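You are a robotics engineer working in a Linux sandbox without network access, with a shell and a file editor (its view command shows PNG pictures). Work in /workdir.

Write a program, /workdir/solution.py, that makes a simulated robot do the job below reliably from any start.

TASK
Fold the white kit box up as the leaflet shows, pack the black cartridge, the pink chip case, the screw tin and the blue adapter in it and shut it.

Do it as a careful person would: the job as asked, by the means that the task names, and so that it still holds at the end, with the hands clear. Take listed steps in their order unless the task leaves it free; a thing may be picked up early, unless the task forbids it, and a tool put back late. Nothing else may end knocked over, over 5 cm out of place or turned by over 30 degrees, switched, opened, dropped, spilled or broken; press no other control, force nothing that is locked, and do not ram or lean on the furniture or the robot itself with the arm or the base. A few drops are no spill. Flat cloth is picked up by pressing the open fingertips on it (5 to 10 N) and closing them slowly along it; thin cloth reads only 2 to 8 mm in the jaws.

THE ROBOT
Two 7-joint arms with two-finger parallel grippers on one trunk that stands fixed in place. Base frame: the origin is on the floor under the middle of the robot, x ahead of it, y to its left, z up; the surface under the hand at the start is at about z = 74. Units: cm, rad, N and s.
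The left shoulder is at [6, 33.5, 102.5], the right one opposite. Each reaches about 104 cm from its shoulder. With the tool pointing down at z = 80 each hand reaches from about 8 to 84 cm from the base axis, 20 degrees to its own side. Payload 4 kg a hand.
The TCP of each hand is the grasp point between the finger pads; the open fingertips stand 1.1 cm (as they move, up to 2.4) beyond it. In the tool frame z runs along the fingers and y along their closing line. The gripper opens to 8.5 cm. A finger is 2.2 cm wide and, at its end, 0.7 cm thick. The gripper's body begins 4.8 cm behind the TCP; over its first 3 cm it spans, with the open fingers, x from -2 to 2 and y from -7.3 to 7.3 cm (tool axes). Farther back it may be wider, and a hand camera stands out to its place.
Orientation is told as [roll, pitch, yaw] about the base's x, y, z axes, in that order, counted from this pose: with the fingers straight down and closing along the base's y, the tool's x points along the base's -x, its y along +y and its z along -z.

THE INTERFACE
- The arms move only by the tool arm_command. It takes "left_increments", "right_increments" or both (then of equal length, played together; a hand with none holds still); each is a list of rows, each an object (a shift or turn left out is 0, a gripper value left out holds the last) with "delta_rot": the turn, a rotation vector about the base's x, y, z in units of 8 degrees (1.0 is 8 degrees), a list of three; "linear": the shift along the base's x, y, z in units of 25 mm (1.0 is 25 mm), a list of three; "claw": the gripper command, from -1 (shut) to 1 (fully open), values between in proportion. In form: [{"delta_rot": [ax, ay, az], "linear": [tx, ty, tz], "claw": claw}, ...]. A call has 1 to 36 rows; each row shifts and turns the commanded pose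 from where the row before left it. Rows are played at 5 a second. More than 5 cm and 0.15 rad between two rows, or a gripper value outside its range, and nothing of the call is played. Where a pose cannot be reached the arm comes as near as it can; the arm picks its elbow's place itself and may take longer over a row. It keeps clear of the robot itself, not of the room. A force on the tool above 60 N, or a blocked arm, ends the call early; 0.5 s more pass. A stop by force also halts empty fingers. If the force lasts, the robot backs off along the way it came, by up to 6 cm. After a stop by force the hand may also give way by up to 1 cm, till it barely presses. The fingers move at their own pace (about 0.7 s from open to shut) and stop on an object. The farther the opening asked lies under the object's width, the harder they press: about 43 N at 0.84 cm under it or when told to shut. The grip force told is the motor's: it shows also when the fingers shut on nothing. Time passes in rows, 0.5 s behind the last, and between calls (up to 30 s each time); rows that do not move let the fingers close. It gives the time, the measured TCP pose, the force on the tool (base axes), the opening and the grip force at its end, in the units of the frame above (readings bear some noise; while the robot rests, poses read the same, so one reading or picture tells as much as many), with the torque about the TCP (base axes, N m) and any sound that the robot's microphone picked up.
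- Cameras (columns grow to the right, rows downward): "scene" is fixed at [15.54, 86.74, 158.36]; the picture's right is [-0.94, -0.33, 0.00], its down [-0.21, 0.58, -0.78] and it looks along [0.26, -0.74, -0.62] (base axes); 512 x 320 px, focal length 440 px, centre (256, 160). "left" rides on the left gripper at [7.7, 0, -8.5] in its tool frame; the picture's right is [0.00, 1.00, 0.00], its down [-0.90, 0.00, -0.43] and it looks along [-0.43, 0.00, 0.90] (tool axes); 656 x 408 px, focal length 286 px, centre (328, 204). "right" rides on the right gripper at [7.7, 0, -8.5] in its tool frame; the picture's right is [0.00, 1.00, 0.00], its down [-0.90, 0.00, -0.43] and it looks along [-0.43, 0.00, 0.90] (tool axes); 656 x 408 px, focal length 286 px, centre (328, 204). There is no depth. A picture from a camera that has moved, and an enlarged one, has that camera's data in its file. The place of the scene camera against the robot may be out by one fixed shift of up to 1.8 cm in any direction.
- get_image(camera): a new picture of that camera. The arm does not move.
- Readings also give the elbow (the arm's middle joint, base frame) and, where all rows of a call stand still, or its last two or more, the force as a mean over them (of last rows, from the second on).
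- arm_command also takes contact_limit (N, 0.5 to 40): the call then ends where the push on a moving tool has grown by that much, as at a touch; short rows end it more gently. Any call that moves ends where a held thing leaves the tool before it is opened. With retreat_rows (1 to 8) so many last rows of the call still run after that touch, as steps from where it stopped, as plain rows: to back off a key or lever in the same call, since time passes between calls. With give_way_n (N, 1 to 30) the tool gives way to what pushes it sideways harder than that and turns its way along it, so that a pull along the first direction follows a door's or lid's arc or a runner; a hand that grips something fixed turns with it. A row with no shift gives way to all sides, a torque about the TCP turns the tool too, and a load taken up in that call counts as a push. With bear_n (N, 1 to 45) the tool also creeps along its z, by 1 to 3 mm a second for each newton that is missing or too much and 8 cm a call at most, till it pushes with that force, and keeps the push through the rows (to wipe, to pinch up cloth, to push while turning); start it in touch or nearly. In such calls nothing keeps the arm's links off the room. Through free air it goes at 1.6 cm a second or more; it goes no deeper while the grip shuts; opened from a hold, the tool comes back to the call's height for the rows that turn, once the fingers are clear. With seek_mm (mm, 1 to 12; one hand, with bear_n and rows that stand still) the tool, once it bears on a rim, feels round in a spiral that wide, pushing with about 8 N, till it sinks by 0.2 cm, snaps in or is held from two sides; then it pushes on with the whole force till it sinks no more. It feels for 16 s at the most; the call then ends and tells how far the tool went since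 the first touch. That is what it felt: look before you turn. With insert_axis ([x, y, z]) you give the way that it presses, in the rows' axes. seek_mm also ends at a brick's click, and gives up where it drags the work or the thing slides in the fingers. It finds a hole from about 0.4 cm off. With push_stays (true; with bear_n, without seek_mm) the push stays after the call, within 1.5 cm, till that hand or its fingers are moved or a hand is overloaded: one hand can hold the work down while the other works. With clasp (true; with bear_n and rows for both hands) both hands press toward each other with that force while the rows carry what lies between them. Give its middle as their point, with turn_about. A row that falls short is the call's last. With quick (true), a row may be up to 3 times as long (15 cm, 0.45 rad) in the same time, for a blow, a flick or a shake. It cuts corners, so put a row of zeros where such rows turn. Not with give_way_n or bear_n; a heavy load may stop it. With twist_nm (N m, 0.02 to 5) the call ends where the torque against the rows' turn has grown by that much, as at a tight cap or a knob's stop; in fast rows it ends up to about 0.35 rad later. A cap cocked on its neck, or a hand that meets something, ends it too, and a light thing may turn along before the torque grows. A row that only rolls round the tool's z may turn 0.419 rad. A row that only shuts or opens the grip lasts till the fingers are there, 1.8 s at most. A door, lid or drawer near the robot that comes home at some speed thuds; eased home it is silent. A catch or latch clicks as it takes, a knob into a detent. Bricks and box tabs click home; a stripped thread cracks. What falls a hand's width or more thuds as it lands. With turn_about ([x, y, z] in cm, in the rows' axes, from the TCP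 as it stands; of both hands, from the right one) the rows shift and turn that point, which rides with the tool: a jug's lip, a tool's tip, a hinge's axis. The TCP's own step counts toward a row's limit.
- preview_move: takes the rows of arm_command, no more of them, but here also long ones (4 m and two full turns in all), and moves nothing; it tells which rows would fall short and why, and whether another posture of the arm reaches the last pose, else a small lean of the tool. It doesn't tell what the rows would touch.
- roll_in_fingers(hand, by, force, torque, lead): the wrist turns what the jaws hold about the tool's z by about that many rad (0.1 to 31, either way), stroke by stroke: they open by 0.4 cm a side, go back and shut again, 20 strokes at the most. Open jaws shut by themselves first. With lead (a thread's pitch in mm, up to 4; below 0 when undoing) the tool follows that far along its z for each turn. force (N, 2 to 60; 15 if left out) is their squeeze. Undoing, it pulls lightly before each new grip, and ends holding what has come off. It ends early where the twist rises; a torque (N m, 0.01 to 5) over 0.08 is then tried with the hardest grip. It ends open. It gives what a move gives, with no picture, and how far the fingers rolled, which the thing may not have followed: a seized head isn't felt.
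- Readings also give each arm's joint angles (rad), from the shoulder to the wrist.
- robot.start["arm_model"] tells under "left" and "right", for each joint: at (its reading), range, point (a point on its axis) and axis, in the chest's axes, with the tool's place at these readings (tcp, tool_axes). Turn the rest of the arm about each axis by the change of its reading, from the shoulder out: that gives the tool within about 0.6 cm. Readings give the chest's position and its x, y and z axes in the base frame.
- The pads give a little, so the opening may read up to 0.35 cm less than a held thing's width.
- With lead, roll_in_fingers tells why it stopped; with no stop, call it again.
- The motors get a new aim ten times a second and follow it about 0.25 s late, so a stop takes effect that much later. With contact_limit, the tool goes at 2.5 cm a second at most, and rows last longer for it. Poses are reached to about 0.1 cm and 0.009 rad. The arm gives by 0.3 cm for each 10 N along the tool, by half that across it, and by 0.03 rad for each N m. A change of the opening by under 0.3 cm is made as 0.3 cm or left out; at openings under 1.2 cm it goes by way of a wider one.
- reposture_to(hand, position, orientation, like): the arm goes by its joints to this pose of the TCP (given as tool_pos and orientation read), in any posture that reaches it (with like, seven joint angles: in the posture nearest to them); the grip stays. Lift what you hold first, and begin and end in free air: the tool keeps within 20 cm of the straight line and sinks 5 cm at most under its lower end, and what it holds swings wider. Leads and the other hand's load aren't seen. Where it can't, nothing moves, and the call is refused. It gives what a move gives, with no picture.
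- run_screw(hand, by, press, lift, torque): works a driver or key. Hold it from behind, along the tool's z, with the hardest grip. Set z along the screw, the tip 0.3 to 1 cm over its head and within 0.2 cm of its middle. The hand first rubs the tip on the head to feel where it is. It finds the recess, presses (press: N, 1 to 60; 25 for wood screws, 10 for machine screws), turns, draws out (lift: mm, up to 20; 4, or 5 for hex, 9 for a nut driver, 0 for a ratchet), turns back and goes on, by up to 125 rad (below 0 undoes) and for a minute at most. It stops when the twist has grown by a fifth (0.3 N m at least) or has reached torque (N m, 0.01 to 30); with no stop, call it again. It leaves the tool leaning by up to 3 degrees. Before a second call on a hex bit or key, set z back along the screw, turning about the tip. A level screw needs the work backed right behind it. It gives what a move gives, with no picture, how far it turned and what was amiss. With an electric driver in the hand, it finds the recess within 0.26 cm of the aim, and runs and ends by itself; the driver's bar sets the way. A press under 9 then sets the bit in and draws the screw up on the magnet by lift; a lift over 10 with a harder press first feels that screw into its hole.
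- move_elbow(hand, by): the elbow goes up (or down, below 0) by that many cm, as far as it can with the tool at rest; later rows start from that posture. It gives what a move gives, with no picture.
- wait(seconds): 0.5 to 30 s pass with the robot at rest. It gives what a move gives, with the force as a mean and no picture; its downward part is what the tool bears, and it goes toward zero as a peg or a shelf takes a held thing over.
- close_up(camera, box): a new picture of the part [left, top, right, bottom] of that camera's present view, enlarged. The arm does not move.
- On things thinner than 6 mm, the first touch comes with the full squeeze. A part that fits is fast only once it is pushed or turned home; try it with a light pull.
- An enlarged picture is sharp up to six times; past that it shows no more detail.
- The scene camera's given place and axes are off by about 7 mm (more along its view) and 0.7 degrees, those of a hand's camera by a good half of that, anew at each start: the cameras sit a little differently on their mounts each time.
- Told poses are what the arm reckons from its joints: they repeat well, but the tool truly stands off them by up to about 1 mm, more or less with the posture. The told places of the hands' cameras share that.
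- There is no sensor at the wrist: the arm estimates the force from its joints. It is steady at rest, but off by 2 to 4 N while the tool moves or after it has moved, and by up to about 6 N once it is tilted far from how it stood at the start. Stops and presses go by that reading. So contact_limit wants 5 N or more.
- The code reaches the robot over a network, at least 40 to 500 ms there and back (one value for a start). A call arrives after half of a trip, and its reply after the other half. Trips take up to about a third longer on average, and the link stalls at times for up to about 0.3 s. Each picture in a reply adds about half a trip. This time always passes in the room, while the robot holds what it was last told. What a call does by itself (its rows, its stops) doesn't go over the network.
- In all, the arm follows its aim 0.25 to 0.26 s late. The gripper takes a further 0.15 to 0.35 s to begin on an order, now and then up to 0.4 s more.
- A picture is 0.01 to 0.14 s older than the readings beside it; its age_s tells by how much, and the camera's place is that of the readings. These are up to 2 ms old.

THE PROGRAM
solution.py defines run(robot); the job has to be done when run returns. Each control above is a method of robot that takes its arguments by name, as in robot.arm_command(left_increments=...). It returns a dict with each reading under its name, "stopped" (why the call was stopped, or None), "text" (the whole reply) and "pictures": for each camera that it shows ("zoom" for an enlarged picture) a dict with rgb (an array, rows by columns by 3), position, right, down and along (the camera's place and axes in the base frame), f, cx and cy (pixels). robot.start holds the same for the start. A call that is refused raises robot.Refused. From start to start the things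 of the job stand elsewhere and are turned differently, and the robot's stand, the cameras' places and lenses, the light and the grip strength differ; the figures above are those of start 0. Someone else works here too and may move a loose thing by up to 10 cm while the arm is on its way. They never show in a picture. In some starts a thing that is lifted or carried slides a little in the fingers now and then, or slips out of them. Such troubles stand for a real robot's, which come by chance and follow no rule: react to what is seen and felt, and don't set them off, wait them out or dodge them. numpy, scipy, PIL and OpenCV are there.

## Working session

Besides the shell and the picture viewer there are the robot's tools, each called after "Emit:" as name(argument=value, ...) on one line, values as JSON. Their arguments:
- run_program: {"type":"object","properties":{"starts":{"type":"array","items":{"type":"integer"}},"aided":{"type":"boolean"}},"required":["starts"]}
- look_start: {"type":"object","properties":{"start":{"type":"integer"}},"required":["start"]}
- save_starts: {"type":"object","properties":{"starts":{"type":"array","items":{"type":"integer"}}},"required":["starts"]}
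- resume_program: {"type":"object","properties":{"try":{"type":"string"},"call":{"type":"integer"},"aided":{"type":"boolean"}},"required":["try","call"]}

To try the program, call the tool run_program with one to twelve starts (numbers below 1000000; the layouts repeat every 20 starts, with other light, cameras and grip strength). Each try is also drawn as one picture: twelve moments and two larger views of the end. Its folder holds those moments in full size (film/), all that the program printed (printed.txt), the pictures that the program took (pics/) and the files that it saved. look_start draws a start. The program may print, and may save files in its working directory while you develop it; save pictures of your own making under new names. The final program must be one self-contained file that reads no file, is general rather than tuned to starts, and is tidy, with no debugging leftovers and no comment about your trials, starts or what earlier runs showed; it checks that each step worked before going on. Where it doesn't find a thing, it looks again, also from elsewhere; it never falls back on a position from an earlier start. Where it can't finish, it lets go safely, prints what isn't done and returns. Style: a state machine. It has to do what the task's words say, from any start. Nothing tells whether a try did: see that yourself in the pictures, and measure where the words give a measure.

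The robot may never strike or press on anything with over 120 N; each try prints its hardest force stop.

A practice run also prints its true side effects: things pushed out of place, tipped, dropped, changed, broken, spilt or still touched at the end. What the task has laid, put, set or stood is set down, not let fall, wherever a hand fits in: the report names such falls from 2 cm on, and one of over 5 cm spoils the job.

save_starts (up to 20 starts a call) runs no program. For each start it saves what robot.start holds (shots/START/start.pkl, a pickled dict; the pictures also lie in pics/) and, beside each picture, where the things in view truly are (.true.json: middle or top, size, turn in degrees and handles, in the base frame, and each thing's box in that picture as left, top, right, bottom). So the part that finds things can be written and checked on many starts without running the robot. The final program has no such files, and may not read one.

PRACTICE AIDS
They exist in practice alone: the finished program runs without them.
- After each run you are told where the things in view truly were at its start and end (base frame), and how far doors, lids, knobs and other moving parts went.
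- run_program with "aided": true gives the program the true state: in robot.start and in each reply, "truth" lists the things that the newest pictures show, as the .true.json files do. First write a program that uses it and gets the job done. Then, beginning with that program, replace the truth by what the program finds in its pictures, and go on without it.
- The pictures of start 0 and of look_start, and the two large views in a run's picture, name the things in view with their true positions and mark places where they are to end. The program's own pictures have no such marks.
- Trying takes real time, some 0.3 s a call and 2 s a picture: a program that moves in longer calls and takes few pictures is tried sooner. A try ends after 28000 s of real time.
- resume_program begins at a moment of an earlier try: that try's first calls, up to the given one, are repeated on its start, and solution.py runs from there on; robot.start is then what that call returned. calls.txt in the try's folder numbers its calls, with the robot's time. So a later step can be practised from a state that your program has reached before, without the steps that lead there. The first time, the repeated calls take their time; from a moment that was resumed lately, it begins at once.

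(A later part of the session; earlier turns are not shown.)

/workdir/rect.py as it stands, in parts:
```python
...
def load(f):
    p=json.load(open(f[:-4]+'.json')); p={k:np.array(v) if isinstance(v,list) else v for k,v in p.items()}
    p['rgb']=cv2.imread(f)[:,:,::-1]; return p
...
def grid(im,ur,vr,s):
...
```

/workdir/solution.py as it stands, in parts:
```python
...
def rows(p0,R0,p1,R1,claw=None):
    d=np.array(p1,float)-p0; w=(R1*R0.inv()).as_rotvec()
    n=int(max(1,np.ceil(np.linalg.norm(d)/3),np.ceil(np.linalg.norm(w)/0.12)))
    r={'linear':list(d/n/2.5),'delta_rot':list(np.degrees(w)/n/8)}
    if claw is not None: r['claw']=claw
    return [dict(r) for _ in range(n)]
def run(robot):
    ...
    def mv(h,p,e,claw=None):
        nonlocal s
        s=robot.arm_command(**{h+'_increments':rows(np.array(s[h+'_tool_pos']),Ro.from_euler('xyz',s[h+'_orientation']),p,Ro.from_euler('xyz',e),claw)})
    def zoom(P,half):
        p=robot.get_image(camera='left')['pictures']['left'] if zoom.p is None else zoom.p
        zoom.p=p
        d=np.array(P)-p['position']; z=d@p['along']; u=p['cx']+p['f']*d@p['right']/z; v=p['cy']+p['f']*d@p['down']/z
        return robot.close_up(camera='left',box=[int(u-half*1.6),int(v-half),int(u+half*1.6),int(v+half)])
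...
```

View /workdir/v/a.png

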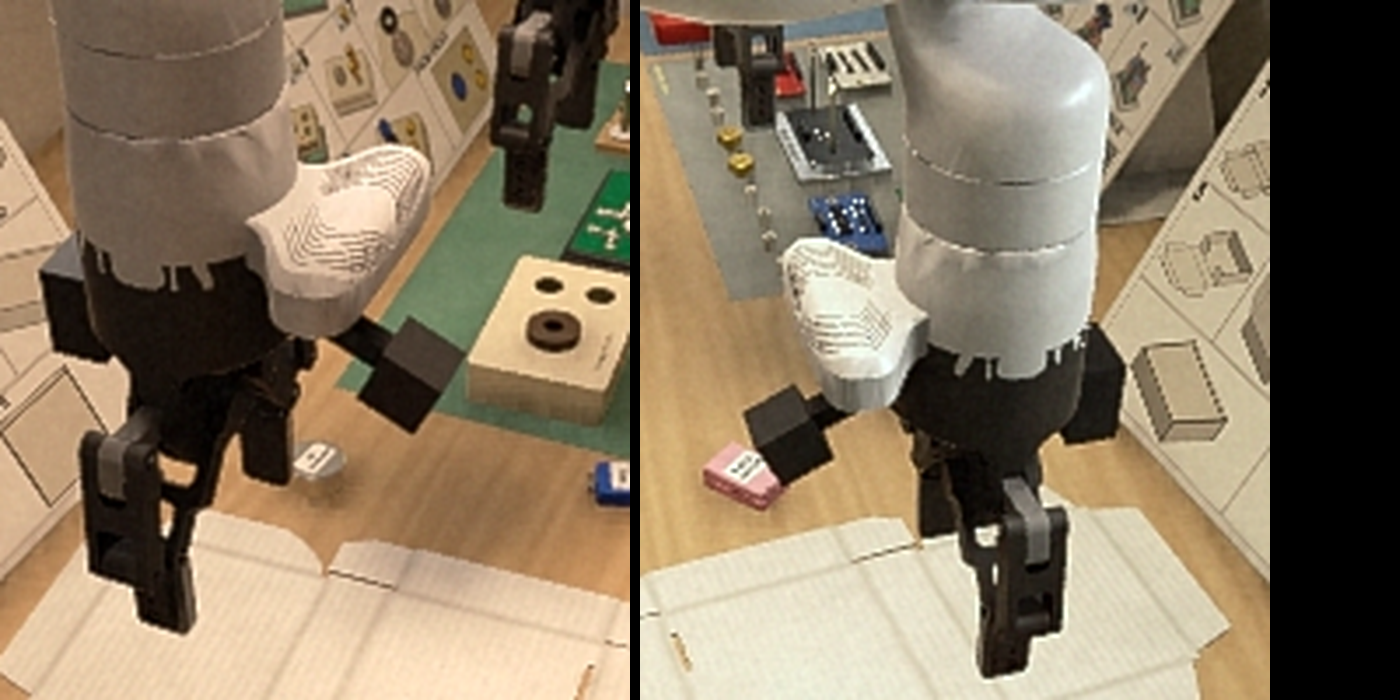

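```bash
cd /workdir
cat > xlib.py <<'EOF'
import numpy as np, json
from scipy.spatial.transform import Rotation as Ro
np.set_printoptions(precision=2,suppress=True,linewidth=200)
R0=np.diag([-1.,1,-1]); H=('left','right')
def rot(ax,deg):
    v=np.eye(3)['xyz'.index(ax)] if isinstance(ax,str) else np.array(ax,float)/np.linalg.norm(ax)
    return Ro.from_rotvec(v*np.radians(deg)).as_matrix()
def tool(yaw=0,tilt=0,toward=0):
    "yaw of tool; the hand's body leans by tilt toward the azimuth 'toward'"
    a=np.radians(toward)
    return rot([-np.sin(a),np.cos(a),0],tilt)@rot('z',yaw)@R0
def tipz(claw):
    w=4.25*(claw+1)
    return float(np.interp(w,[0,2,4,6,8.5],[2.4,2.35,2.15,1.8,1.1]))
class X:
    def __init__(s,robot):
        s.r=robot; s.s=robot.start; s.T={}; s.F=(np.zeros(3),np.eye(3))
        s.cmd={}; s.claw={}
        if 'left_tool_pos' not in s.s: s.s=robot.wait(seconds=0.5)
        for h in H: s.sync(h); s.claw[h]=np.clip(s.s[h+'_grip_width']/4.25-1,-1,1)
        s.take(s.s)
    def meas(s,h): return np.array(s.s[h+'_tool_pos']),Ro.from_euler('xyz',s.s[h+'_orientation']).as_matrix()@R0
    def sync(s,h): s.cmd[h]=s.meas(h)
    def take(s,r):
        s.seen=set()
        for t in r.get('truth') or []:
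            n=t['name'].replace('white kit box','').strip() or 'box'
            s.T[n]=t; s.seen.add(n)
    def frame(s):
        b=s.T['box']; c=np.array(b['centre']); c[2]=74.0
        s.F=(c,rot('z',b['yaw']+90))
    def tip(s,h,cmd=False):
        p,R=s.cmd[h] if cmd else s.meas(h)
        return s.F[1].T@(p+R[:,2]*tipz(s.claw[h])-s.F[0])
    def ori(s,h): return s.F[1].T@s.cmd[h][1]
    def force(s,h): return s.F[1].T@np.array(s.s[h+'_force'])
    def go(s,left=None,right=None,v=2.5,w=0.12,hold=0,quiet=False,**kw):
        "waypoints (tip,R,claw) in the frame; None keeps"
        W={h:(x if isinstance(x,list) else [x]) for h,x in zip(H,(left,right)) if x is not None}
        n=max(len(x) for x in W.values()); rows={h:[] for h in W}
        cur={h:(s.tip(h,True),s.ori(h),s.claw[h]) for h in W}
        for i in range(n):
            nx={}
            for h in W:
                q=W[h][min(i,len(W[h])-1)]; q=tuple(q)+(None,)*(3-len(q))
                nx[h]=tuple(c if a is None else (np.array(a,float)) for a,c in zip(q,cur[h]))
            rv={h:Ro.from_matrix(nx[h][1]@cur[h][1].T).as_rotvec() for h in W}
            m=int(max(1,*[np.ceil(max(np.linalg.norm(nx[h][0]-cur[h][0])/v,np.linalg.norm(rv[h])/w)-1e-6) for h in W]))
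            for h in W:
                for k in range(1,m+1):
                    t=k/m; R=s.F[1]@Ro.from_rotvec(rv[h]*t).as_matrix()@cur[h][1]; c=float(cur[h][2]+(nx[h][2]-cur[h][2])*t)
                    p=s.F[0]+s.F[1]@(cur[h][0]+(nx[h][0]-cur[h][0])*t)-R[:,2]*tipz(c)
                    rows[h].append((p,R,c))
            cur=nx
        for h in W: rows[h]+=[rows[h][-1]]*hold
        N=len(next(iter(rows.values())))
        for i in range(0,N,36):
            a={}
            for h in W:
                a[h+'_increments']=[]
                for p,R,c in rows[h][i:i+36]:
                    p0,Q=s.cmd[h]
                    a[h+'_increments'].append({'linear':list((p-p0)/2.5),'delta_rot':list(np.degrees(Ro.from_matrix(R@Q.T).as_rotvec())/8),'claw':c})
                    s.cmd[h]=(p,R); s.claw[h]=c
            s.s=s.r.arm_command(**a,**kw); s.take(s.s)
            ex=[l for l in s.s['text'].split('\n') if not any(l.startswith(k) for k in ('clock','left_','right_','chest','left joints','right joints'))]
            if ex: print('  !',ex)
            if s.s['stopped'] or 'bear_n' in kw or 'give_way_n' in kw:
                for h in W: s.sync(h)
            if s.s['stopped']: break
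        if not quiet: s.show()
        return s.s['stopped']
    def show(s,tag=''):
        o=f"{tag}t{s.s['clock']:.0f}"
        for h in H: o+=f" {h[0].upper()}{s.tip(h)} f{np.round(s.force(h),1)} w{s.s[h+'_grip_width']}"
        print(o); print('      ',s.angles())
    def angles(s):
        ab={'left side':'SL','right side':'SR','left front ear':'fl','right front ear':'fr','left back ear':'bl','right back ear':'br','front wall':'F','wall top':'T','inner wall':'I','back wall':'B','lid':'L','left lid wing':'wl','right lid wing':'wr','lid flap':'fp'}
        o=' '.join(f"{a}={s.T[n]['now']:.0f}" for n,a in ab.items() if n in s.seen and abs(s.T[n]['now'])>0.5)
        o+=' ?'+','.join(a for n,a in ab.items() if n not in s.seen)
        if 'box' in s.seen:
            b=s.T['box']; o+=f" box{s.F[1].T@(b['centre']-s.F[0])} yaw{b['yaw']} tilt{b['tilt']}"
        return o
    def look(s,cam='scene',box=None):
        r=s.r.close_up(camera=cam,box=box) if box else s.r.get_image(camera=cam)
        s.take(r); print('   look',cam,s.angles()); return r
    def wait(s,t):
        s.s=s.r.wait(seconds=t); s.take(s.s); s.show('wait ')
    def zoom(s,P=(0,0,2),half=14,cam='scene',name=None):
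        p=s.r.get_image(camera=cam)['pictures'][cam] if cam!='scene' or not hasattr(s,'sc') else s.sc
        if cam=='scene': s.sc=p
        d=s.F[0]+s.F[1]@np.array(P,float)-p['position']; z=d@p['along']; u=p['cx']+p['f']*d@p['right']/z; v=p['cy']+p['f']*d@p['down']/z; k=half*p['f']/z
        Hh,Ww=p['rgb'].shape[:2]
        return s.look(cam,[int(max(0,u-k*1.6)),int(max(0,v-k)),int(min(Ww,u+k*1.6)),int(min(Hh,v+k))])
EOF
cat > mk <<'EOF'
#!/bin/bash
cat xlib.py $1 > solution.py
EOF
chmod +x mk
cat > e.py <<'EOF'
def run(robot):
    x=X(robot); x.frame(); x.look()
    x.go(left=((0,3,10),tool(10,0),-1),right=((0,-14.5,10),tool(10),-1))
    x.go(left=((0,3,1.5),),right=((0,-14.5,1.5),),hold=3)
    x.go(left=((0,3,-0.5),),v=0.1,contact_limit=5)
    x.wait(0.5)
    x.go(right=((0,-14.5,-0.5),),v=0.1,contact_limit=5)
    x.wait(0.5)
    for i in range(3):
        x.go(left=(x.tip('left',True)-[0,0,0.1],),hold=2)
    for i in range(5):
        x.go(right=(x.tip('right',True)+[0,0,0.07],),hold=2)
    x.zoom()
EOF
./mk e.py
```

```text
(no output)
```

Emit:
run_program(starts=[2], aided=true)

```text
start 2: the program ran to its end; ended at 29 s after 17 calls; force stops 0; side effects: kit box is still touched; picture: runs/004_start2/film.png
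truly, at the start (base frame, cm): white kit box middle [40.0, 1.7, 74.1], turned -70.0 degrees; black cartridge middle [42.4, 26.7, 74.9], turned -58.0 degrees; white kit box inside top [40.1, 1.7, 74.3], turned -70.0 degrees; pink chip case middle [55.3, 27.5, 75.0], turned -51.0 degrees; screw tin middle [43.1, -23.8, 75.0], turned 172.0 degrees; blue adapter middle [32.4, -21.6, 74.8], turned 5.0 degrees; white kit box right side middle [43.6, -8.5, 74.1], turned to 0.0 degrees (shut 90.0, open 0.0); white kit box right back ear middle [52.6, -5.3, 74.1], turned to 0.0 degrees (shut 90.0, open 0.0); white kit box right front ear middle [34.4, -11.8, 74.1], turned to -0.0 degrees (shut 90.0, open 0.0); joystick cover middle [44.5, -38.0, 76.3], turned -88.0 degrees; white kit box right lid wing middle [61.1, -1.2, 74.1], turned to 0.0 degrees (shut 90.0, open 0.0); white kit box left back ear middle [45.3, 15.0, 74.1], turned to 0.0 degrees (shut 90.0, open 0.0); white kit box left lid wing middle [54.5, 17.3, 74.1], turned to 0.0 degrees (shut 90.0, open 0.0); white kit box back wall middle [49.0, 4.9, 74.1], turned to -0.0 degrees (shut 90.0, open 0.0); white kit box left side middle [36.3, 11.9, 74.1], turned to 0.0 degrees (shut 90.0, open 0.0); fire button middle [32.5, -34.5, 75.4], turned -90.0 degrees
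truly, at the end (base frame, cm): white kit box middle [40.0, 1.7, 74.1], turned -70.0 degrees; black cartridge middle [42.4, 26.7, 74.9], turned -58.0 degrees; white kit box inside top [40.1, 1.7, 74.3], turned -70.0 degrees; pink chip case middle [55.3, 27.5, 75.0], turned -51.0 degrees; screw tin middle [43.1, -23.8, 75.0], turned 172.0 degrees; blue adapter middle [32.4, -21.6, 74.8], turned 5.0 degrees; white kit box right side middle [43.6, -8.5, 74.1], turned to 0.0 degrees (shut 90.0, open 0.0); white kit box left side middle [36.3, 11.9, 74.1], turned to 0.0 degrees (shut 90.0, open 0.0); white kit box back wall middle [49.0, 4.9, 74.1], turned to 0.0 degrees (shut 90.0, open 0.0); white kit box front wall middle [31.0, -1.6, 74.1], turned to 0.0 degrees (shut 90.0, open 0.0); white kit box right back ear middle [52.6, -5.3, 74.1], turned to 0.0 degrees (shut 90.0, open 0.0); white kit box right front ear middle [34.4, -11.8, 74.2], turned to -0.0 degrees (shut 90.0, open 0.0); white kit box left back ear middle [45.3, 15.0, 74.1], turned to 0.0 degrees (shut 90.0, open 0.0); white kit box wall top middle [28.6, -2.4, 74.2], turned to -0.0 degrees (shut 90.0, open 0.0); white kit box left front ear middle [27.1, 8.5, 74.2], turned to 0.0 degrees (shut 90.0, open 0.0); white kit box inner wall middle [26.3, -3.2, 74.2], turned to -0.0 degrees (shut 90.0, open 0.0)
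truly, parts that move: white kit box right side turns from 90 (shut) to 0 (open) degrees: 0 at the start, 0 to 0 on the way, 0 at the end; white kit box right back ear turns from 90 (shut) to 0 (open) degrees: 0 at the start, 0 to 0 on the way, 0 at the end; white kit box right front ear turns from 90 (shut) to 0 (open) degrees: -0 at the start, -0 to -0 on the way, -0 at the end; white kit box right lid wing turns from 90 (shut) to 0 (open) degrees: 0 at the start, 0 to 0 on the way, 0 at the end; white kit box left back ear turns from 90 (shut) to 0 (open) degrees: 0 at the start, 0 to 0 on the way, 0 at the end; white kit box left lid wing turns from 90 (shut) to 0 (open) degrees: 0 at the start, 0 to 0 on the way, 0 at the end; white kit box back wall turns from 90 (shut) to 0 (open) degrees: -0 at the start, -0 to -0 on the way, 0 at the end; white kit box left side turns from 90 (shut) to 0 (open) degrees: 0 at the start, 0 to 0 on the way, 0 at the end
   look scene  ?fl,F,T,I,L,fp box[0.  0.  0.1] yaw-70.0 tilt0
t4 L[-0.02  3.12 10.  ] f[0.4 0.3 0.9] w0.0 R[ -0.1  -14.55   9.96] f[1.  0.1 1.5] w0.0
        ?L,wl,wr,fp box[0.  0.  0.1] yaw-70.0 tilt0
t6 L[-0.05  3.06  1.59] f[1.2 0.6 0. ] w0.0 R[ -0.06 -14.58   1.5 ] f[2.  0.3 2.9] w0.0
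        ?L,wl,wr,fp box[0.  0.  0.1] yaw-70.0 tilt0
  ! ["stopped in row 16 (left hand): the force on the tool changed by as much as was asked; the commanded pose now lies on the row's line, as far along as the tool got"]
t10 L[0.02 3.08 0.3 ] f[-1.3  0.5  0.5] w0.0 R[ -0.06 -14.57   1.5 ] f[2.  0.3 2.8] w0.0
        ?L,wl,wr,fp box[0.  0.  0.1] yaw-70.0 tilt0
wait t11 L[0.02 3.08 0.3 ] f[-1.4  0.6  0.3] w0.0 R[ -0.06 -14.57   1.5 ] f[2.1 0.3 2.8] w0.0
        ?L,wl,wr,fp box[0.  0.  0.1] yaw-70.0 tilt0
  ! ["stopped in row 19 (right hand): the force on the tool changed by as much as was asked; the commanded pose now lies on the row's line, as far along as the tool got"]
t16 L[0.01 3.07 0.3 ] f[-1.3  0.5  0.2] w0.0 R[ -0.1  -14.56   0.  ] f[0.4 0.2 3. ] w0.0
        ?L,wl,wr,fp box[0.  0.  0.1] yaw-70.0 tilt0
wait t17 L[0.01 3.07 0.3 ] f[-1.3  0.4  0.3] w0.0 R[ -0.09 -14.56   0.  ] f[0.3 0.1 2.4] w0.0
        ?L,wl,wr,fp box[0.  0.  0.1] yaw-70.0 tilt0
t18 L[0.01 3.06 0.29] f[-1.4  0.7  2.4] w0.0 R[ -0.09 -14.56   0.  ] f[0.3 0.2 2.4] w0.0
        ?L,wl,wr,fp box[0.  0.  0.1] yaw-70.0 tilt0
t20 L[0.01 3.06 0.29] f[-1.7  1.4  4.7] w0.0 R[ -0.1  -14.56   0.  ] f[0.3 0.2 2.4] w0.0
        ?L,wl,wr,fp box[0.  0.  0.1] yaw-70.0 tilt0
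t21 L[0.01 3.06 0.28] f[-2.   1.9  6.9] w0.0 R[ -0.1  -14.56   0.  ] f[0.3 0.2 2.4] w0.0
        ?L,wl,wr,fp box[0.  0.  0.1] yaw-70.0 tilt0
t22 L[0.01 3.06 0.28] f[-2.   1.9  6.9] w0.0 R[ -0.09 -14.55   0.12] f[-0.3  0.7  2.8] w0.0
        ?L,wl,wr,fp box[0.  0.  0.1] yaw-70.0 tilt0
t24 L[0.01 3.06 0.28] f[-2.   1.9  6.8] w0.0 R[ -0.09 -14.55   0.11] f[-0.1  0.8  2.7] w0.0
        ?L,wl,wr,fp box[0.  0.  0.1] yaw-70.0 tilt0
t25 L[0.01 3.06 0.28] f[-2.   1.9  6.9] w0.0 R[ -0.1  -14.53   0.21] f[0.6 0.3 3.2] w0.0
        ?L,wl,wr,fp box[0.  0.  0.1] yaw-70.0 tilt0
t26 L[0.01 3.06 0.28] f[-1.8  1.9  7. ] w0.0 R[ -0.11 -14.53   0.2 ] f[0.6 0.3 3.2] w0.0
        ?L,wl,wr,fp box[0.  0.  0.1] yaw-70.0 tilt0
t28 L[0.02 3.06 0.28] f[-2.   1.9  6.9] w0.0 R[ -0.05 -14.6    0.33] f[-0.4 -0.3  2.2] w0.0
        ?L,wl,wr,fp box[0.  0.  0.1] yaw-70.0 tilt0
   look scene  ?L,wl,wr,fp box[0.  0.  0.1] yaw-70.0 tilt0
```

```bash
cd /workdir; cat > e.py <<'EOF'
def run(robot):
    x=X(robot); x.frame()
    x.go(left=((0,5,10),tool(0,15,90),-1),right=((0,-14.5,10),tool(0),-1),quiet=True)
    x.go(left=((0,5,1.0),),right=((0,-14.5,1.0),),quiet=True)
    x.go(left=((0,5,0.1),),right=((0,-14.2,0.04),),v=0.3,hold=2)
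    x.go(right=((0,-13.55,0.04),),v=0.15,hold=2)
    def arc(a,low=0.3,push=0.1):
        a=np.radians(a)
        return (0,-8.65-4.35*np.cos(a)-0.15*np.sin(a)-0.7+push,max(0.04,0.15+4.35*np.sin(a)-0.15*np.cos(a)-low))
    x.go(right=[(arc(a,0,0.15),) for a in (3,6,10)],v=0.3,hold=1)
    x.go(right=[(arc(a,0.3,0.15),) for a in (20,30,40)],v=0.5,hold=1)
    x.zoom()
    x.go(right=((0,-13.5,2.0),),v=0.5,hold=1)
    x.go(right=((0,-9.5,2.5),),v=0.5,hold=1)
    x.go(right=((0,-13.5,2.5),),v=0.5,hold=1)
    x.wait(10)
    x.go(right=((0,-8.2,3),),v=0.5,hold=1)
    x.go(right=((0,-13.5,3),),v=0.5,hold=1)
    x.go(right=((0,-7.0,3),),v=0.5,hold=1)
    x.go(right=((0,-13.5,3),),v=0.5,hold=1)
    x.wait(10)
    x.zoom()
EOF
./mk e.py
```

```text
(no output)
```

Emit:
run_program(starts=[2], aided=true)

```text
start 2: the program ran to its end; ended at 56 s after 18 calls; force stops 0; side effects: kit box is still touched; picture: runs/005_start2/film.png
truly, at the start (base frame, cm): white kit box middle [40.0, 1.7, 74.1], turned -70.0 degrees; black cartridge middle [42.4, 26.7, 74.9], turned -58.0 degrees; white kit box inside top [40.1, 1.7, 74.3], turned -70.0 degrees; pink chip case middle [55.3, 27.5, 75.0], turned -51.0 degrees; screw tin middle [43.1, -23.8, 75.0], turned 172.0 degrees; blue adapter middle [32.4, -21.6, 74.8], turned 5.0 degrees; white kit box right side middle [43.6, -8.5, 74.1], turned to 0.0 degrees (shut 90.0, open 0.0); white kit box right back ear middle [52.6, -5.3, 74.1], turned to 0.0 degrees (shut 90.0, open 0.0); white kit box right front ear middle [34.4, -11.8, 74.1], turned to -0.0 degrees (shut 90.0, open 0.0); joystick cover middle [44.5, -38.0, 76.3], turned -88.0 degrees; white kit box right lid wing middle [61.1, -1.2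, 74.1], turned to 0.0 degrees (shut 90.0, open 0.0); white kit box left back ear middle [45.3, 15.0, 74.1], turned to 0.0 degrees (shut 90.0, open 0.0); white kit box left lid wing middle [54.5, 17.3, 74.1], turned to 0.0 degrees (shut 90.0, open 0.0); white kit box back wall middle [49.0, 4.9, 74.1], turned to -0.0 degrees (shut 90.0, open 0.0); white kit box left side middle [36.3, 11.9, 74.1], turned to 0.0 degrees (shut 90.0, open 0.0); fire button middle [32.5, -34.5, 75.4], turned -90.0 degrees
truly, at the end (base frame, cm): white kit box middle [40.0, 1.7, 74.1], turned -70.0 degrees; black cartridge middle [42.4, 26.7, 74.9], turned -58.0 degrees; white kit box inside top [40.2, 1.7, 74.3], turned -70.0 degrees; pink chip case middle [55.3, 27.5, 75.0], turned -51.0 degrees; screw tin middle [43.1, -23.8, 75.0], turned 172.0 degrees; blue adapter middle [32.4, -21.6, 74.8], turned 5.0 degrees; white kit box left side middle [36.3, 11.9, 74.1], turned to 0.0 degrees (shut 90.0, open 0.0); white kit box right side middle [43.6, -8.5, 74.2], turned to 0.0 degrees (shut 90.0, open 0.0); white kit box left back ear middle [45.3, 15.0, 74.2], turned to 0.0 degrees (shut 90.0, open 0.0); white kit box right back ear middle [52.6, -5.3, 74.1], turned to 0.0 degrees (shut 90.0, open 0.0); white kit box back wall middle [49.0, 4.9, 74.1], turned to 0.0 degrees (shut 90.0, open 0.0); white kit box left front ear middle [27.1, 8.5, 74.2], turned to 0.0 degrees (shut 90.0, open 0.0); white kit box front wall middle [31.0, -1.6, 74.2], turned to 0.0 degrees (shut 90.0, open 0.0); white kit box right front ear middle [34.4, -11.8, 74.2], turned to -0.0 degrees (shut 90.0, open 0.0); white kit box wall top middle [28.6, -2.4, 74.2], turned to -0.0 degrees (shut 90.0, open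 0.0); white kit box inner wall middle [26.3, -3.2, 74.2], turned to -0.0 degrees (shut 90.0, open 0.0)
truly, parts that move: white kit box right side turns from 90 (shut) to 0 (open) degrees: 0 at the start, 0 to 0 on the way, 0 at the end; white kit box right back ear turns from 90 (shut) to 0 (open) degrees: 0 at the start, 0 to 0 on the way, 0 at the end; white kit box right front ear turns from 90 (shut) to 0 (open) degrees: -0 at the start, -0 to -0 on the way, -0 at the end; white kit box right lid wing turns from 90 (shut) to 0 (open) degrees: 0 at the start, 0 to 0 on the way, 0 at the end; white kit box left back ear turns from 90 (shut) to 0 (open) degrees: 0 at the start, 0 to 0 on the way, 0 at the end; white kit box left lid wing turns from 90 (shut) to 0 (open) degrees: 0 at the start, 0 to 0 on the way, 0 at the end; white kit box back wall turns from 90 (shut) to 0 (open) degrees: -0 at the start, -0 to -0 on the way, 0 at the end; white kit box left side turns from 90 (shut) to 0 (open) degrees: 0 at the start, 0 to 0 on the way, 0 at the end
t7 L[-0.01  4.98  0.32] f[-1.3  3.9  9.1] w0.0 R[ -0.13 -14.26   0.01] f[-0.1 -1.1  1.6] w0.0
        ?L,wl,wr,fp box[0.  0.  0.1] yaw-70.0 tilt0
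t9 L[-0.01  4.98  0.32] f[-1.2  3.8  9.2] w0.0 R[ -0.12 -13.63   0.1 ] f[-0.4 -1.   1.9] w0.0
        ?L,wl,wr,fp box[0.  0.  0.1] yaw-70.0 tilt0
t11 L[-0.    4.97  0.32] f[-1.3  3.9  9.2] w0.0 R[ -0.03 -13.6    0.74] f[ 0.7 -0.4  3.4] w0.0
        ?L,wl,wr,fp box[0.  0.  0.1] yaw-70.0 tilt0
t13 L[-0.    4.97  0.32] f[-1.3  3.8  9.1] w0.0 R[  0.   -12.68   2.59] f[-0.3 -0.3  1.7] w0.0
        ?L,wl,wr,fp box[0.  0.  0.1] yaw-70.0 tilt0
   look scene  ?L,wl,wr,fp box[0.  0.  0.1] yaw-70.0 tilt0
t15 L[-0.    4.97  0.32] f[-1.2  3.7  9.2] w0.0 R[ -0.11 -13.55   1.95] f[0.8 0.4 1.6] w0.0
        ?L,wl,wr,fp box[0.  0.  0.1] yaw-70.0 tilt0
t18 L[-0.    4.97  0.32] f[-1.2  3.6  9. ] w0.0 R[-0.04 -9.56  2.51] f[-1.2 -0.1  1. ] w0.0
        ?L,wl,wr,fp box[0.  0.  0.1] yaw-70.0 tilt0
t21 L[-0.01  4.97  0.32] f[-1.2  3.6  9. ] w0.0 R[ -0.05 -13.56   2.57] f[0.4 0.4 1.2] w0.0
        ?L,wl,wr,fp box[0.  0.  0.1] yaw-70.0 tilt0
wait t31 L[0.   4.96 0.32] f[-1.2  3.5  9. ] w0.0 R[ -0.07 -13.55   2.56] f[0.5 0.4 1.3] w0.0
        ?L,wl,wr,fp box[0.  0.  0.1] yaw-70.0 tilt0
t35 L[0.   4.95 0.32] f[-1.2  3.4  8.9] w0.0 R[-0.01 -8.29  3.16] f[ 0.8 -1.4  1.4] w0.0
        ?L,wl,wr,fp box[0.  0.  0.1] yaw-70.0 tilt0
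t38 L[0.   4.95 0.32] f[-1.2  3.4  8.9] w0.0 R[ -0.04 -13.59   3.12] f[ 0.4 -0.4  0.9] w0.0
        ?L,wl,wr,fp box[0.  0.  0.1] yaw-70.0 tilt0
t41 L[0.   4.95 0.32] f[-1.2  3.4  8.9] w0.0 R[ 0.02 -7.04  3.09] f[0.4 0.3 3. ] w0.0
        ?L,wl,wr,fp box[0.  0.  0.1] yaw-70.0 tilt0
t45 L[0.   4.95 0.32] f[-1.2  3.4  8.8] w0.0 R[ -0.03 -13.6    3.11] f[0.  1.3 1.1] w0.0
        ?L,wl,wr,fp box[0.  0.  0.1] yaw-70.0 tilt0
wait t56 L[0.01 4.94 0.32] f[-1.1  3.4  8.7] w0.0 R[ -0.03 -13.59   3.11] f[0.  1.2 1.1] w0.0
        ?L,wl,wr,fp box[0.  0.  0.1] yaw-70.0 tilt0
   look scene  ?L,wl,wr,fp box[0.  0.  0.1] yaw-70.0 tilt0
```

```bash
cd /workdir; cat > e.py <<'EOF'
def run(robot):
    x=X(robot); x.frame()
    x.go(left=((0,5,10),tool(0,15,90),-1),right=((0,-14.5,10),tool(0),-1),quiet=True)
    x.go(left=((0,5,1.0),),right=((0,-14.5,1.0),),quiet=True)
    x.go(left=((0,5,0.1),),right=((0,-14.2,0.0),),v=0.3,hold=2)
    for v in (-13.6,-13.45,-13.3,-13.15,-13.0):
        x.go(right=((0,v,0.0),),v=0.15,hold=2)
    def arc(a,low=0.3,push=0.1):
        a=np.radians(a)
        return (0,-8.65-4.35*np.cos(a)-0.15*np.sin(a)-0.7+push,max(0.04,0.15+4.35*np.sin(a)-0.15*np.cos(a)-low))
    x.go(right=[(arc(a,0,0.6),) for a in (3,6,10)],v=0.3,hold=1)
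    x.go(right=[(arc(a,0.3,0.5),) for a in (20,30,40)],v=0.5,hold=1)
    x.zoom()
    x.go(right=((0,-14.5,2.0),),v=0.5,hold=1)
    x.go(right=((0,-9.3,2.5),),v=0.5,hold=1)
    x.go(right=((0,-13.5,2.5),),v=0.5,hold=1)
    x.wait(10)
    x.go(right=((0,-8.2,3),),v=0.5,hold=1)
    x.go(right=((0,-13.5,3),),v=0.5,hold=1)
    x.go(right=((0,-7.0,3),),v=0.5,hold=1)
    x.go(right=((0,-13.5,3),),v=0.5,hold=1)
    x.wait(10)
    x.zoom()
    x.go(left=((0,5,16),),right=((0,-13.5,16),),quiet=True)
    x.F=(np.array([0,0,74.]),np.eye(3))
    x.go(left=((48,12,26),tool(0,64.5,90)@rot('z',90),1),right=((48,-10,20),tool(0),-1),hold=3)
    for yaw in (0,-90):
      for c in (-1,1):
        x.go(right=((48,-10,20),tool(yaw),c),hold=5,quiet=True)
        x.zoom((48,-10,27),9,'left')
        print(x.meas('right'))
EOF
./mk e.py
```

```text
(no output)
```

Emit:
run_program(starts=[2], aided=true)

```text
start 2: the program ran to its end; ended at 84 s after 36 calls; force stops 0; side effects: none; picture: runs/006_start2/film.png
truly, at the start (base frame, cm): white kit box middle [40.0, 1.7, 74.1], turned -70.0 degrees; black cartridge middle [42.4, 26.7, 74.9], turned -58.0 degrees; white kit box inside top [40.1, 1.7, 74.3], turned -70.0 degrees; pink chip case middle [55.3, 27.5, 75.0], turned -51.0 degrees; screw tin middle [43.1, -23.8, 75.0], turned 172.0 degrees; blue adapter middle [32.4, -21.6, 74.8], turned 5.0 degrees; white kit box right side middle [43.6, -8.5, 74.1], turned to 0.0 degrees (shut 90.0, open 0.0); white kit box right back ear middle [52.6, -5.3, 74.1], turned to 0.0 degrees (shut 90.0, open 0.0); white kit box right front ear middle [34.4, -11.8, 74.1], turned to -0.0 degrees (shut 90.0, open 0.0); joystick cover middle [44.5, -38.0, 76.3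], turned -88.0 degrees; white kit box right lid wing middle [61.1, -1.2, 74.1], turned to 0.0 degrees (shut 90.0, open 0.0); white kit box left back ear middle [45.3, 15.0, 74.1], turned to 0.0 degrees (shut 90.0, open 0.0); white kit box left lid wing middle [54.5, 17.3, 74.1], turned to 0.0 degrees (shut 90.0, open 0.0); white kit box back wall middle [49.0, 4.9, 74.1], turned to -0.0 degrees (shut 90.0, open 0.0); white kit box left side middle [36.3, 11.9, 74.1], turned to 0.0 degrees (shut 90.0, open 0.0); fire button middle [32.5, -34.5, 75.4], turned -90.0 degrees
truly, at the end (base frame, cm): white kit box middle [40.0, 1.7, 74.1], turned -70.0 degrees; black cartridge middle [42.4, 26.7, 74.9], turned -58.0 degrees; white kit box inside top [40.1, 1.8, 74.3], turned -70.0 degrees; pink chip case middle [55.3, 27.5, 75.0], turned -51.0 degrees; screw tin middle [43.1, -23.8, 75.0], turned 172.0 degrees; blue adapter middle [32.4, -21.6, 74.8], turned 5.0 degrees; white kit box right side middle [43.6, -8.4, 74.2], turned to 0.0 degrees (shut 90.0, open 0.0); white kit box right back ear middle [52.6, -5.2, 74.2], turned to 0.0 degrees (shut 90.0, open 0.0); white kit box right front ear middle [34.4, -11.7, 74.2], turned to -0.0 degrees (shut 90.0, open 0.0); white kit box left back ear middle [45.3, 15.1, 74.2], turned to 0.1 degrees (shut 90.0, open 0.0); white kit box back wall middle [49.0, 5.0, 74.2], turned to 0.2 degrees (shut 90.0, open 0.0); white kit box right lid wing middle [61.1, -1.2, 74.2], turned to 0.0 degrees (shut 90.0, open 0.0); white kit box left lid wing middle [54.5, 17.4, 74.2], turned to 0.2 degrees (shut 90.0, open 0.0); white kit box left side middle [36.3, 11.9, 74.2], turned to 0.9 degrees (shut 90.0, open 0.0); white kit box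 lid middle [57.5, 8.0, 74.2], turned to -0.2 degrees (shut 90.0, open 0.0); white kit box front wall middle [31.0, -1.5, 74.2], turned to 0.1 degrees (shut 90.0, open 0.0)
truly, parts that move: white kit box right side turns from 90 (shut) to 0 (open) degrees: 0 at the start, 0 to 14.3 on the way, 0 at the end; white kit box right back ear turns from 90 (shut) to 0 (open) degrees: 0 at the start, 0 to 0 on the way, 0 at the end; white kit box right front ear turns from 90 (shut) to 0 (open) degrees: -0 at the start, -0 to -0 on the way, -0 at the end; white kit box right lid wing turns from 90 (shut) to 0 (open) degrees: 0 at the start, 0 to 0 on the way, 0 at the end; white kit box left back ear turns from 90 (shut) to 0 (open) degrees: 0 at the start, 0 to 0.1 on the way, 0.1 at the end; white kit box left lid wing turns from 90 (shut) to 0 (open) degrees: 0 at the start, 0 to 0.2 on the way, 0.2 at the end; white kit box back wall turns from 90 (shut) to 0 (open) degrees: -0 at the start, -0 to 1.2 on the way, 0.2 at the end; white kit box left side turns from 90 (shut) to 0 (open) degrees: 0 at the start, 0 to 3.6 on the way, 0.9 at the end
lt4
t21 L[-0.01  5.1   0.35] f[-1.3  5.3 10.2] w0.0 R[ -0.12 -14.54   1.98] f[-0.6 -1.3  0.2] w0.0
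       SL=1 ?L,wl,wr,fp box[-0.06  0.13  0.1 ] yaw-70.0 tilt0
t24 L[-0.01  5.09  0.35] f[-1.2  5.  10.1] w0.0 R[-0.08 -9.44  2.53] f[0.5 1.5 1.6] w0.0
       SL=1 ?L,wl,wr,fp box[-0.06  0.13  0.1 ] yaw-70.0 tilt0
t27 L[0.   5.07 0.35] f[-1.1  4.8 10.1] w0.0 R[ -0.1  -13.6    2.56] f[-1.5  0.1  1.7] w0.0
       SL=1 ?L,wl,wr,fp box[0.03 0.09 0.1 ] yaw-70.0 tilt0
wait t38 L[0.   5.04 0.35] f[-1.1  4.3  9.8] w0.0 R[ -0.1  -13.59   2.56] f[-1.5  0.1  1.9] w0.0
       SL=1 ?L,wl,wr,fp box[0.03 0.09 0.1 ] yaw-70.0 tilt0
t41 L[0.02 5.01 0.36] f[-1.1  4.2  9.8] w0.0 R[-0.05 -8.31  3.08] f[-0.2 -0.   0.8] w0.0
       SL=1 ?L,wl,wr,fp box[0.03 0.09 0.1 ] yaw-70.0 tilt0
t44 L[0.02 5.   0.36] f[-1.   4.2  9.6] w0.0 R[ -0.09 -13.6    3.11] f[0.4 1.3 0.8] w0.0
       SL=1 ?L,wl,wr,fp box[0.03 0.09 0.1 ] yaw-70.0 tilt0
t48 L[0.03 5.   0.36] f[-1.   4.1  9.6] w0.0 R[-0.1  -7.1   3.09] f[-0.1 -1.   0.3] w0.0
       SL=1 ?L,wl,wr,fp box[0.03 0.09 0.1 ] yaw-70.0 tilt0
t51 L[0.02 4.99 0.36] f[-1.   4.   9.6] w0.0 R[ -0.09 -13.64   3.11] f[-0.8  0.5  0.6] w0.0
       SL=1 ?L,wl,wr,fp box[0.03 0.09 0.1 ] yaw-70.0 tilt0
wait t62 L[0.03 4.97 0.36] f[-0.9  3.7  9.4] w0.0 R[ -0.1  -13.63   3.11] f[-0.7  0.5  0.6] w0.0
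       SL=1 ?L,wl,wr,fp box[0.  0.  0.1] yaw-70.0 tilt0
   look scene SL=1 ?L,wl,wr,fp box[0.  0.  0.1] yaw-70.0 tilt0
  ! ['left hand out of reach, approached as far as the arm can: row 16 (row 16: joint 7 at its end (1 is at the shoulder); short by 0.7 cm and 0.105 rad)']
t70 L[46.97 11.64 25.04] f[-1.   3.5  1.2] w8.01 R[ 47.78 -10.21  20.01] f[-0.8  0.4  2.4] w0.0
       SL=1 ?fl,T,I,fp box[40.   1.7  0.1] yaw-70.0 tilt0
   look left SL=1 ?fl,T,I,fp box[40.   1.7  0.1] yaw-70.0 tilt0
(array([ 47.78, -10.2 ,  96.4 ]), array([[-1.  , -0.02,  0.  ],
       [-0.02,  1.  ,  0.  ],
       [-0.  ,  0.  , -1.  ]]))
   look left SL=1 ?fl,T,I,fp box[40.   1.7  0.1] yaw-70.0 tilt0
(array([ 47.74, -10.2 ,  95.01]), array([[-1.  , -0.02, -0.  ],
       [-0.02,  1.  ,  0.  ],
       [-0.  ,  0.  , -1.  ]]))
   look left SL=1 ?fl,T,I,fp box[40.   1.7  0.1] yaw-70.0 tilt0
(array([ 47.8 , -10.21,  96.39]), array([[-0.02,  1.  , -0.  ],
       [ 1.  ,  0.02, -0.  ],
       [ 0.  , -0.  , -1.  ]]))
   look left SL=1 ?fl,T,I,fp box[40.   1.7  0.1] yaw-70.0 tilt0
(array([ 47.78, -10.21,  95.1 ]), array([[-0.02,  1.  , -0.  ],
       [ 1.  ,  0.02, -0.  ],
       [-0.  , -0.  , -1.  ]]))
```

```bash
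cd /workdir; head -22 runs/006_start2/printed.txt; cat > mont.py <<'EOF'
import sys,glob
from PIL import Image
# mont.py run pattern [cols] [scale] [from] [to]
d=glob.glob(f'runs/{sys.argv[1]}_*')[0]; fs=sorted(glob.glob(d+'/pics/*'+sys.argv[2]+'.png'))
c=int(sys.argv[3]) if len(sys.argv)>3 else 2; k=float(sys.argv[4]) if len(sys.argv)>4 else 1
if len(sys.argv)>5: fs=fs[int(sys.argv[5]):int(sys.argv[6]) if len(sys.argv)>6 else None]
w,h=int(656*k),int(408*k)
W=Image.new('RGB',(w*c,h*((len(fs)+c-1)//c)))
for j,n in enumerate(fs):
    im=Image.open(n); s=min(w/im.width,h/im.height); W.paste(im.resize((int(im.width*s),int(im.height*s)),Image.LANCZOS),(w*(j%c),h*(j//c)))
W.save('v/a.png'); print([f.split('/')[-1] for f in fs])
EOF
python3 mont.py 006 zoom
```

```text
t7 L[-0.01  4.99  0.33] f[-1.5  3.3  9.7] w0.0 R[ -0.09 -14.23   0.05] f[ 0.5 -1.2  1.6] w0.0
        ?L,wl,wr,fp box[0.  0.  0.1] yaw-70.0 tilt0
t9 L[-0.01  4.98  0.33] f[-1.5  3.3  9.7] w0.0 R[ -0.09 -13.64   0.05] f[-0.9 -0.3  1.3] w0.0
        ?L,wl,wr,fp box[0.  0.  0.1] yaw-70.0 tilt0
t10 L[-0.01  4.98  0.33] f[-1.4  3.3  9.7] w0.0 R[ -0.06 -13.5    0.08] f[-0.7 -0.7  4.3] w0.0
        ?L,wl,wr,fp box[0.  0.  0.1] yaw-70.0 tilt0
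t12 L[-0.01  4.98  0.33] f[-1.4  3.4  9.7] w0.0 R[ -0.06 -13.54   0.  ] f[-1.5 -3.7  3.4] w0.0
        ?L,wl,wr,fp box[0.  0.  0.1] yaw-70.0 tilt0
t13 L[-0.01  4.99  0.33] f[-1.4  3.5  9.8] w0.0 R[ -0.07 -13.51   0.  ] f[-0.4 -4.5  3.1] w0.0
        ?L,wl,wr,fp box[0.  0.  0.1] yaw-70.0 tilt0
t14 L[-0.    5.01  0.33] f[-1.3  3.9  9.9] w0.0 R[ -0.1  -13.45  -0.02] f[-1.3 -5.6  3.5] w0.0
        ?L,wl,wr,fp box[0.  0.  0.1] yaw-70.0 tilt0
t16 L[-0.03  5.09  0.37] f[-1.5  4.8 10.9] w0.0 R[ -0.15 -13.38   0.63] f[ 0.3 -5.  -0.4] w0.0
       SL=1 SR=6 ?L,wl,wr,fp box[-0.06  0.13  0.2 ] yaw-71.0 tilt1
t18 L[-0.    5.11  0.52] f[-1.6  6.7 15. ] w0.0 R[ -0.14 -13.07   2.41] f[ -1.3 -10.2  -0.1] w0.0
       SL=4 SR=14 B=1 ?L,wl,wr,fp box[-0.06  0.13  0.7 ] yaw-70.0 tilt4
   look scene SL=4 SR=14 B=1 ?L,wl,wr,fp box[-0.06  0.13  0.7 ] yaw-70.0 tilt4
t21 L[-0.01  5.1   0.35] f[-1.3  5.3 10.2] w0.0 R[ -0.12 -14.54   1.98] f[-0.6 -1.3  0.2] w0.0
       SL=1 ?L,wl,wr,fp box[-0.06  0.13  0.1 ] yaw-70.0 tilt0
t24 L[-0.01  5.09  0.35] f[-1.2  5.  10.1] w0.0 R[-0.08 -9.44  2.53] f[0.5 1.5 1.6] w0.0
       SL=1 ?L,wl,wr,fp box[-0.06  0.13  0.1 ] yaw-70.0 tilt0
t27 L[0.   5.07 0.35] f[-1.1  4.8 10.1] w0.0 R[ -0.1  -13.6    2.56] f[-1.5  0.1  1.7] w0.0
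['015_zoom.png', '030_zoom.png', '036_zoom.png', '039_zoom.png', '043_zoom.png', '047_zoom.png']
```

View /workdir/v/a.png

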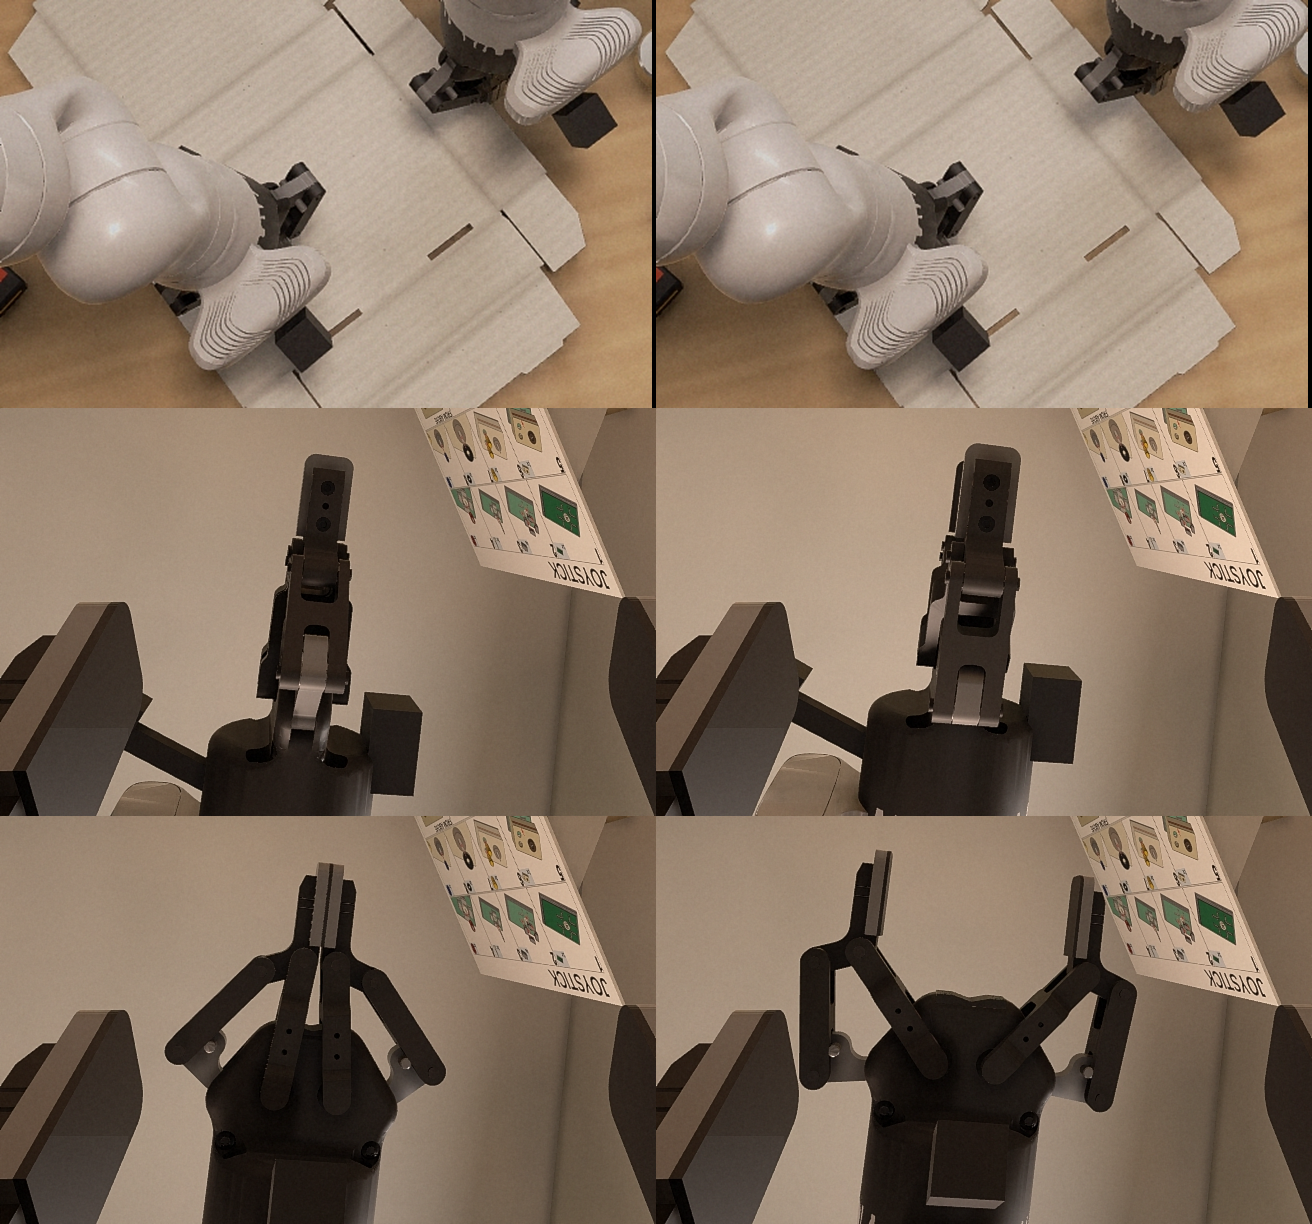

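```bash
cd /workdir; cat > /tmp/a.py <<'EOF'
import sys; sys.path.insert(0,'/workdir')
from rect import *
d='/workdir/runs/006_start2/pics/'
A=[]
for n,tcp,off,hw in (('036_zoom',(47.78,-10.2,96.4),0.7,6),('043_zoom',(47.8,-10.21,96.39),1.1,7),('047_zoom',(47.78,-10.21,95.1),1.1,8)):
    p=load(d+n+'.png'); s=36
    zr=(-3,13); xr=(-hw,hw)
    z=np.arange(zr[1],zr[0],-1/s); x=np.arange(xr[1],xr[0],-1/s); Xx,Z=np.meshgrid(x,z)
    P=np.stack([tcp[0]+Xx,np.full_like(Z,tcp[1]+off),tcp[2]+Z],-1)-p['position']
    dd=P@p['along']; u=p['cx']+p['f']*(P@p['right'])/dd-.5; v=p['cy']+p['f']*(P@p['down'])/dd-.5
    im=cv2.remap(np.ascontiguousarray(p['rgb']),u.astype('f4'),v.astype('f4'),cv2.INTER_CUBIC)
    im=(255*(im/255.)**0.55).astype('u1')
    A.append(grid(im,zr,xr,s))
cv2.imwrite('/workdir/v/a.png',np.hstack(A)[:,:,::-1])
EOF
python3 /tmp/a.py
cat > e.py <<'EOF'
def run(robot):
    x=X(robot); x.frame()
    x.go(left=((0,-3,10),tool(0,35,90),-1),right=((0,-24.5,10),tool(-90),-1),quiet=True)
    x.go(left=((0,-3,2.0),),right=((0,-15,10.0),tool(-180)),quiet=True)
    x.go(left=((0,-3,1.0),),right=((0,-15,6.0),tool(-270)),quiet=True)
    x.go(right=((0,-15,1.0),))
    x.go(left=((0,-3,0.3),),right=((0,-14.6,0.0),),v=0.3,hold=2)
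    for v in (-14.1,-13.9,-13.7):
        x.go(right=((0,v,0.0),),v=0.15,hold=2)
    def arc(a,low=0.3,push=0.1):
        a=np.radians(a)
        return (0,-8.65-4.35*np.cos(a)-0.15*np.sin(a)-1.1+push,max(0.04,0.15+4.35*np.sin(a)-0.15*np.cos(a)-low))
    x.go(right=[(arc(a,0,0.4),) for a in (3,6,10)],v=0.3,hold=1)
    x.go(right=[(arc(a,0.3,0.4),) for a in (20,30,40)],v=0.5,hold=1)
    x.zoom()
    x.go(right=((0,-14.5,2.0),),v=0.5,hold=1)
    for v in (-9.9,-8.7,-7.5):
        x.go(right=((0,v,3),),v=0.5,hold=1)
        x.go(right=((0,-14.5,3),),v=0.5,hold=1)
        x.wait(10)
    x.zoom()
EOF
./mk e.py
```

```text
(no output)
```

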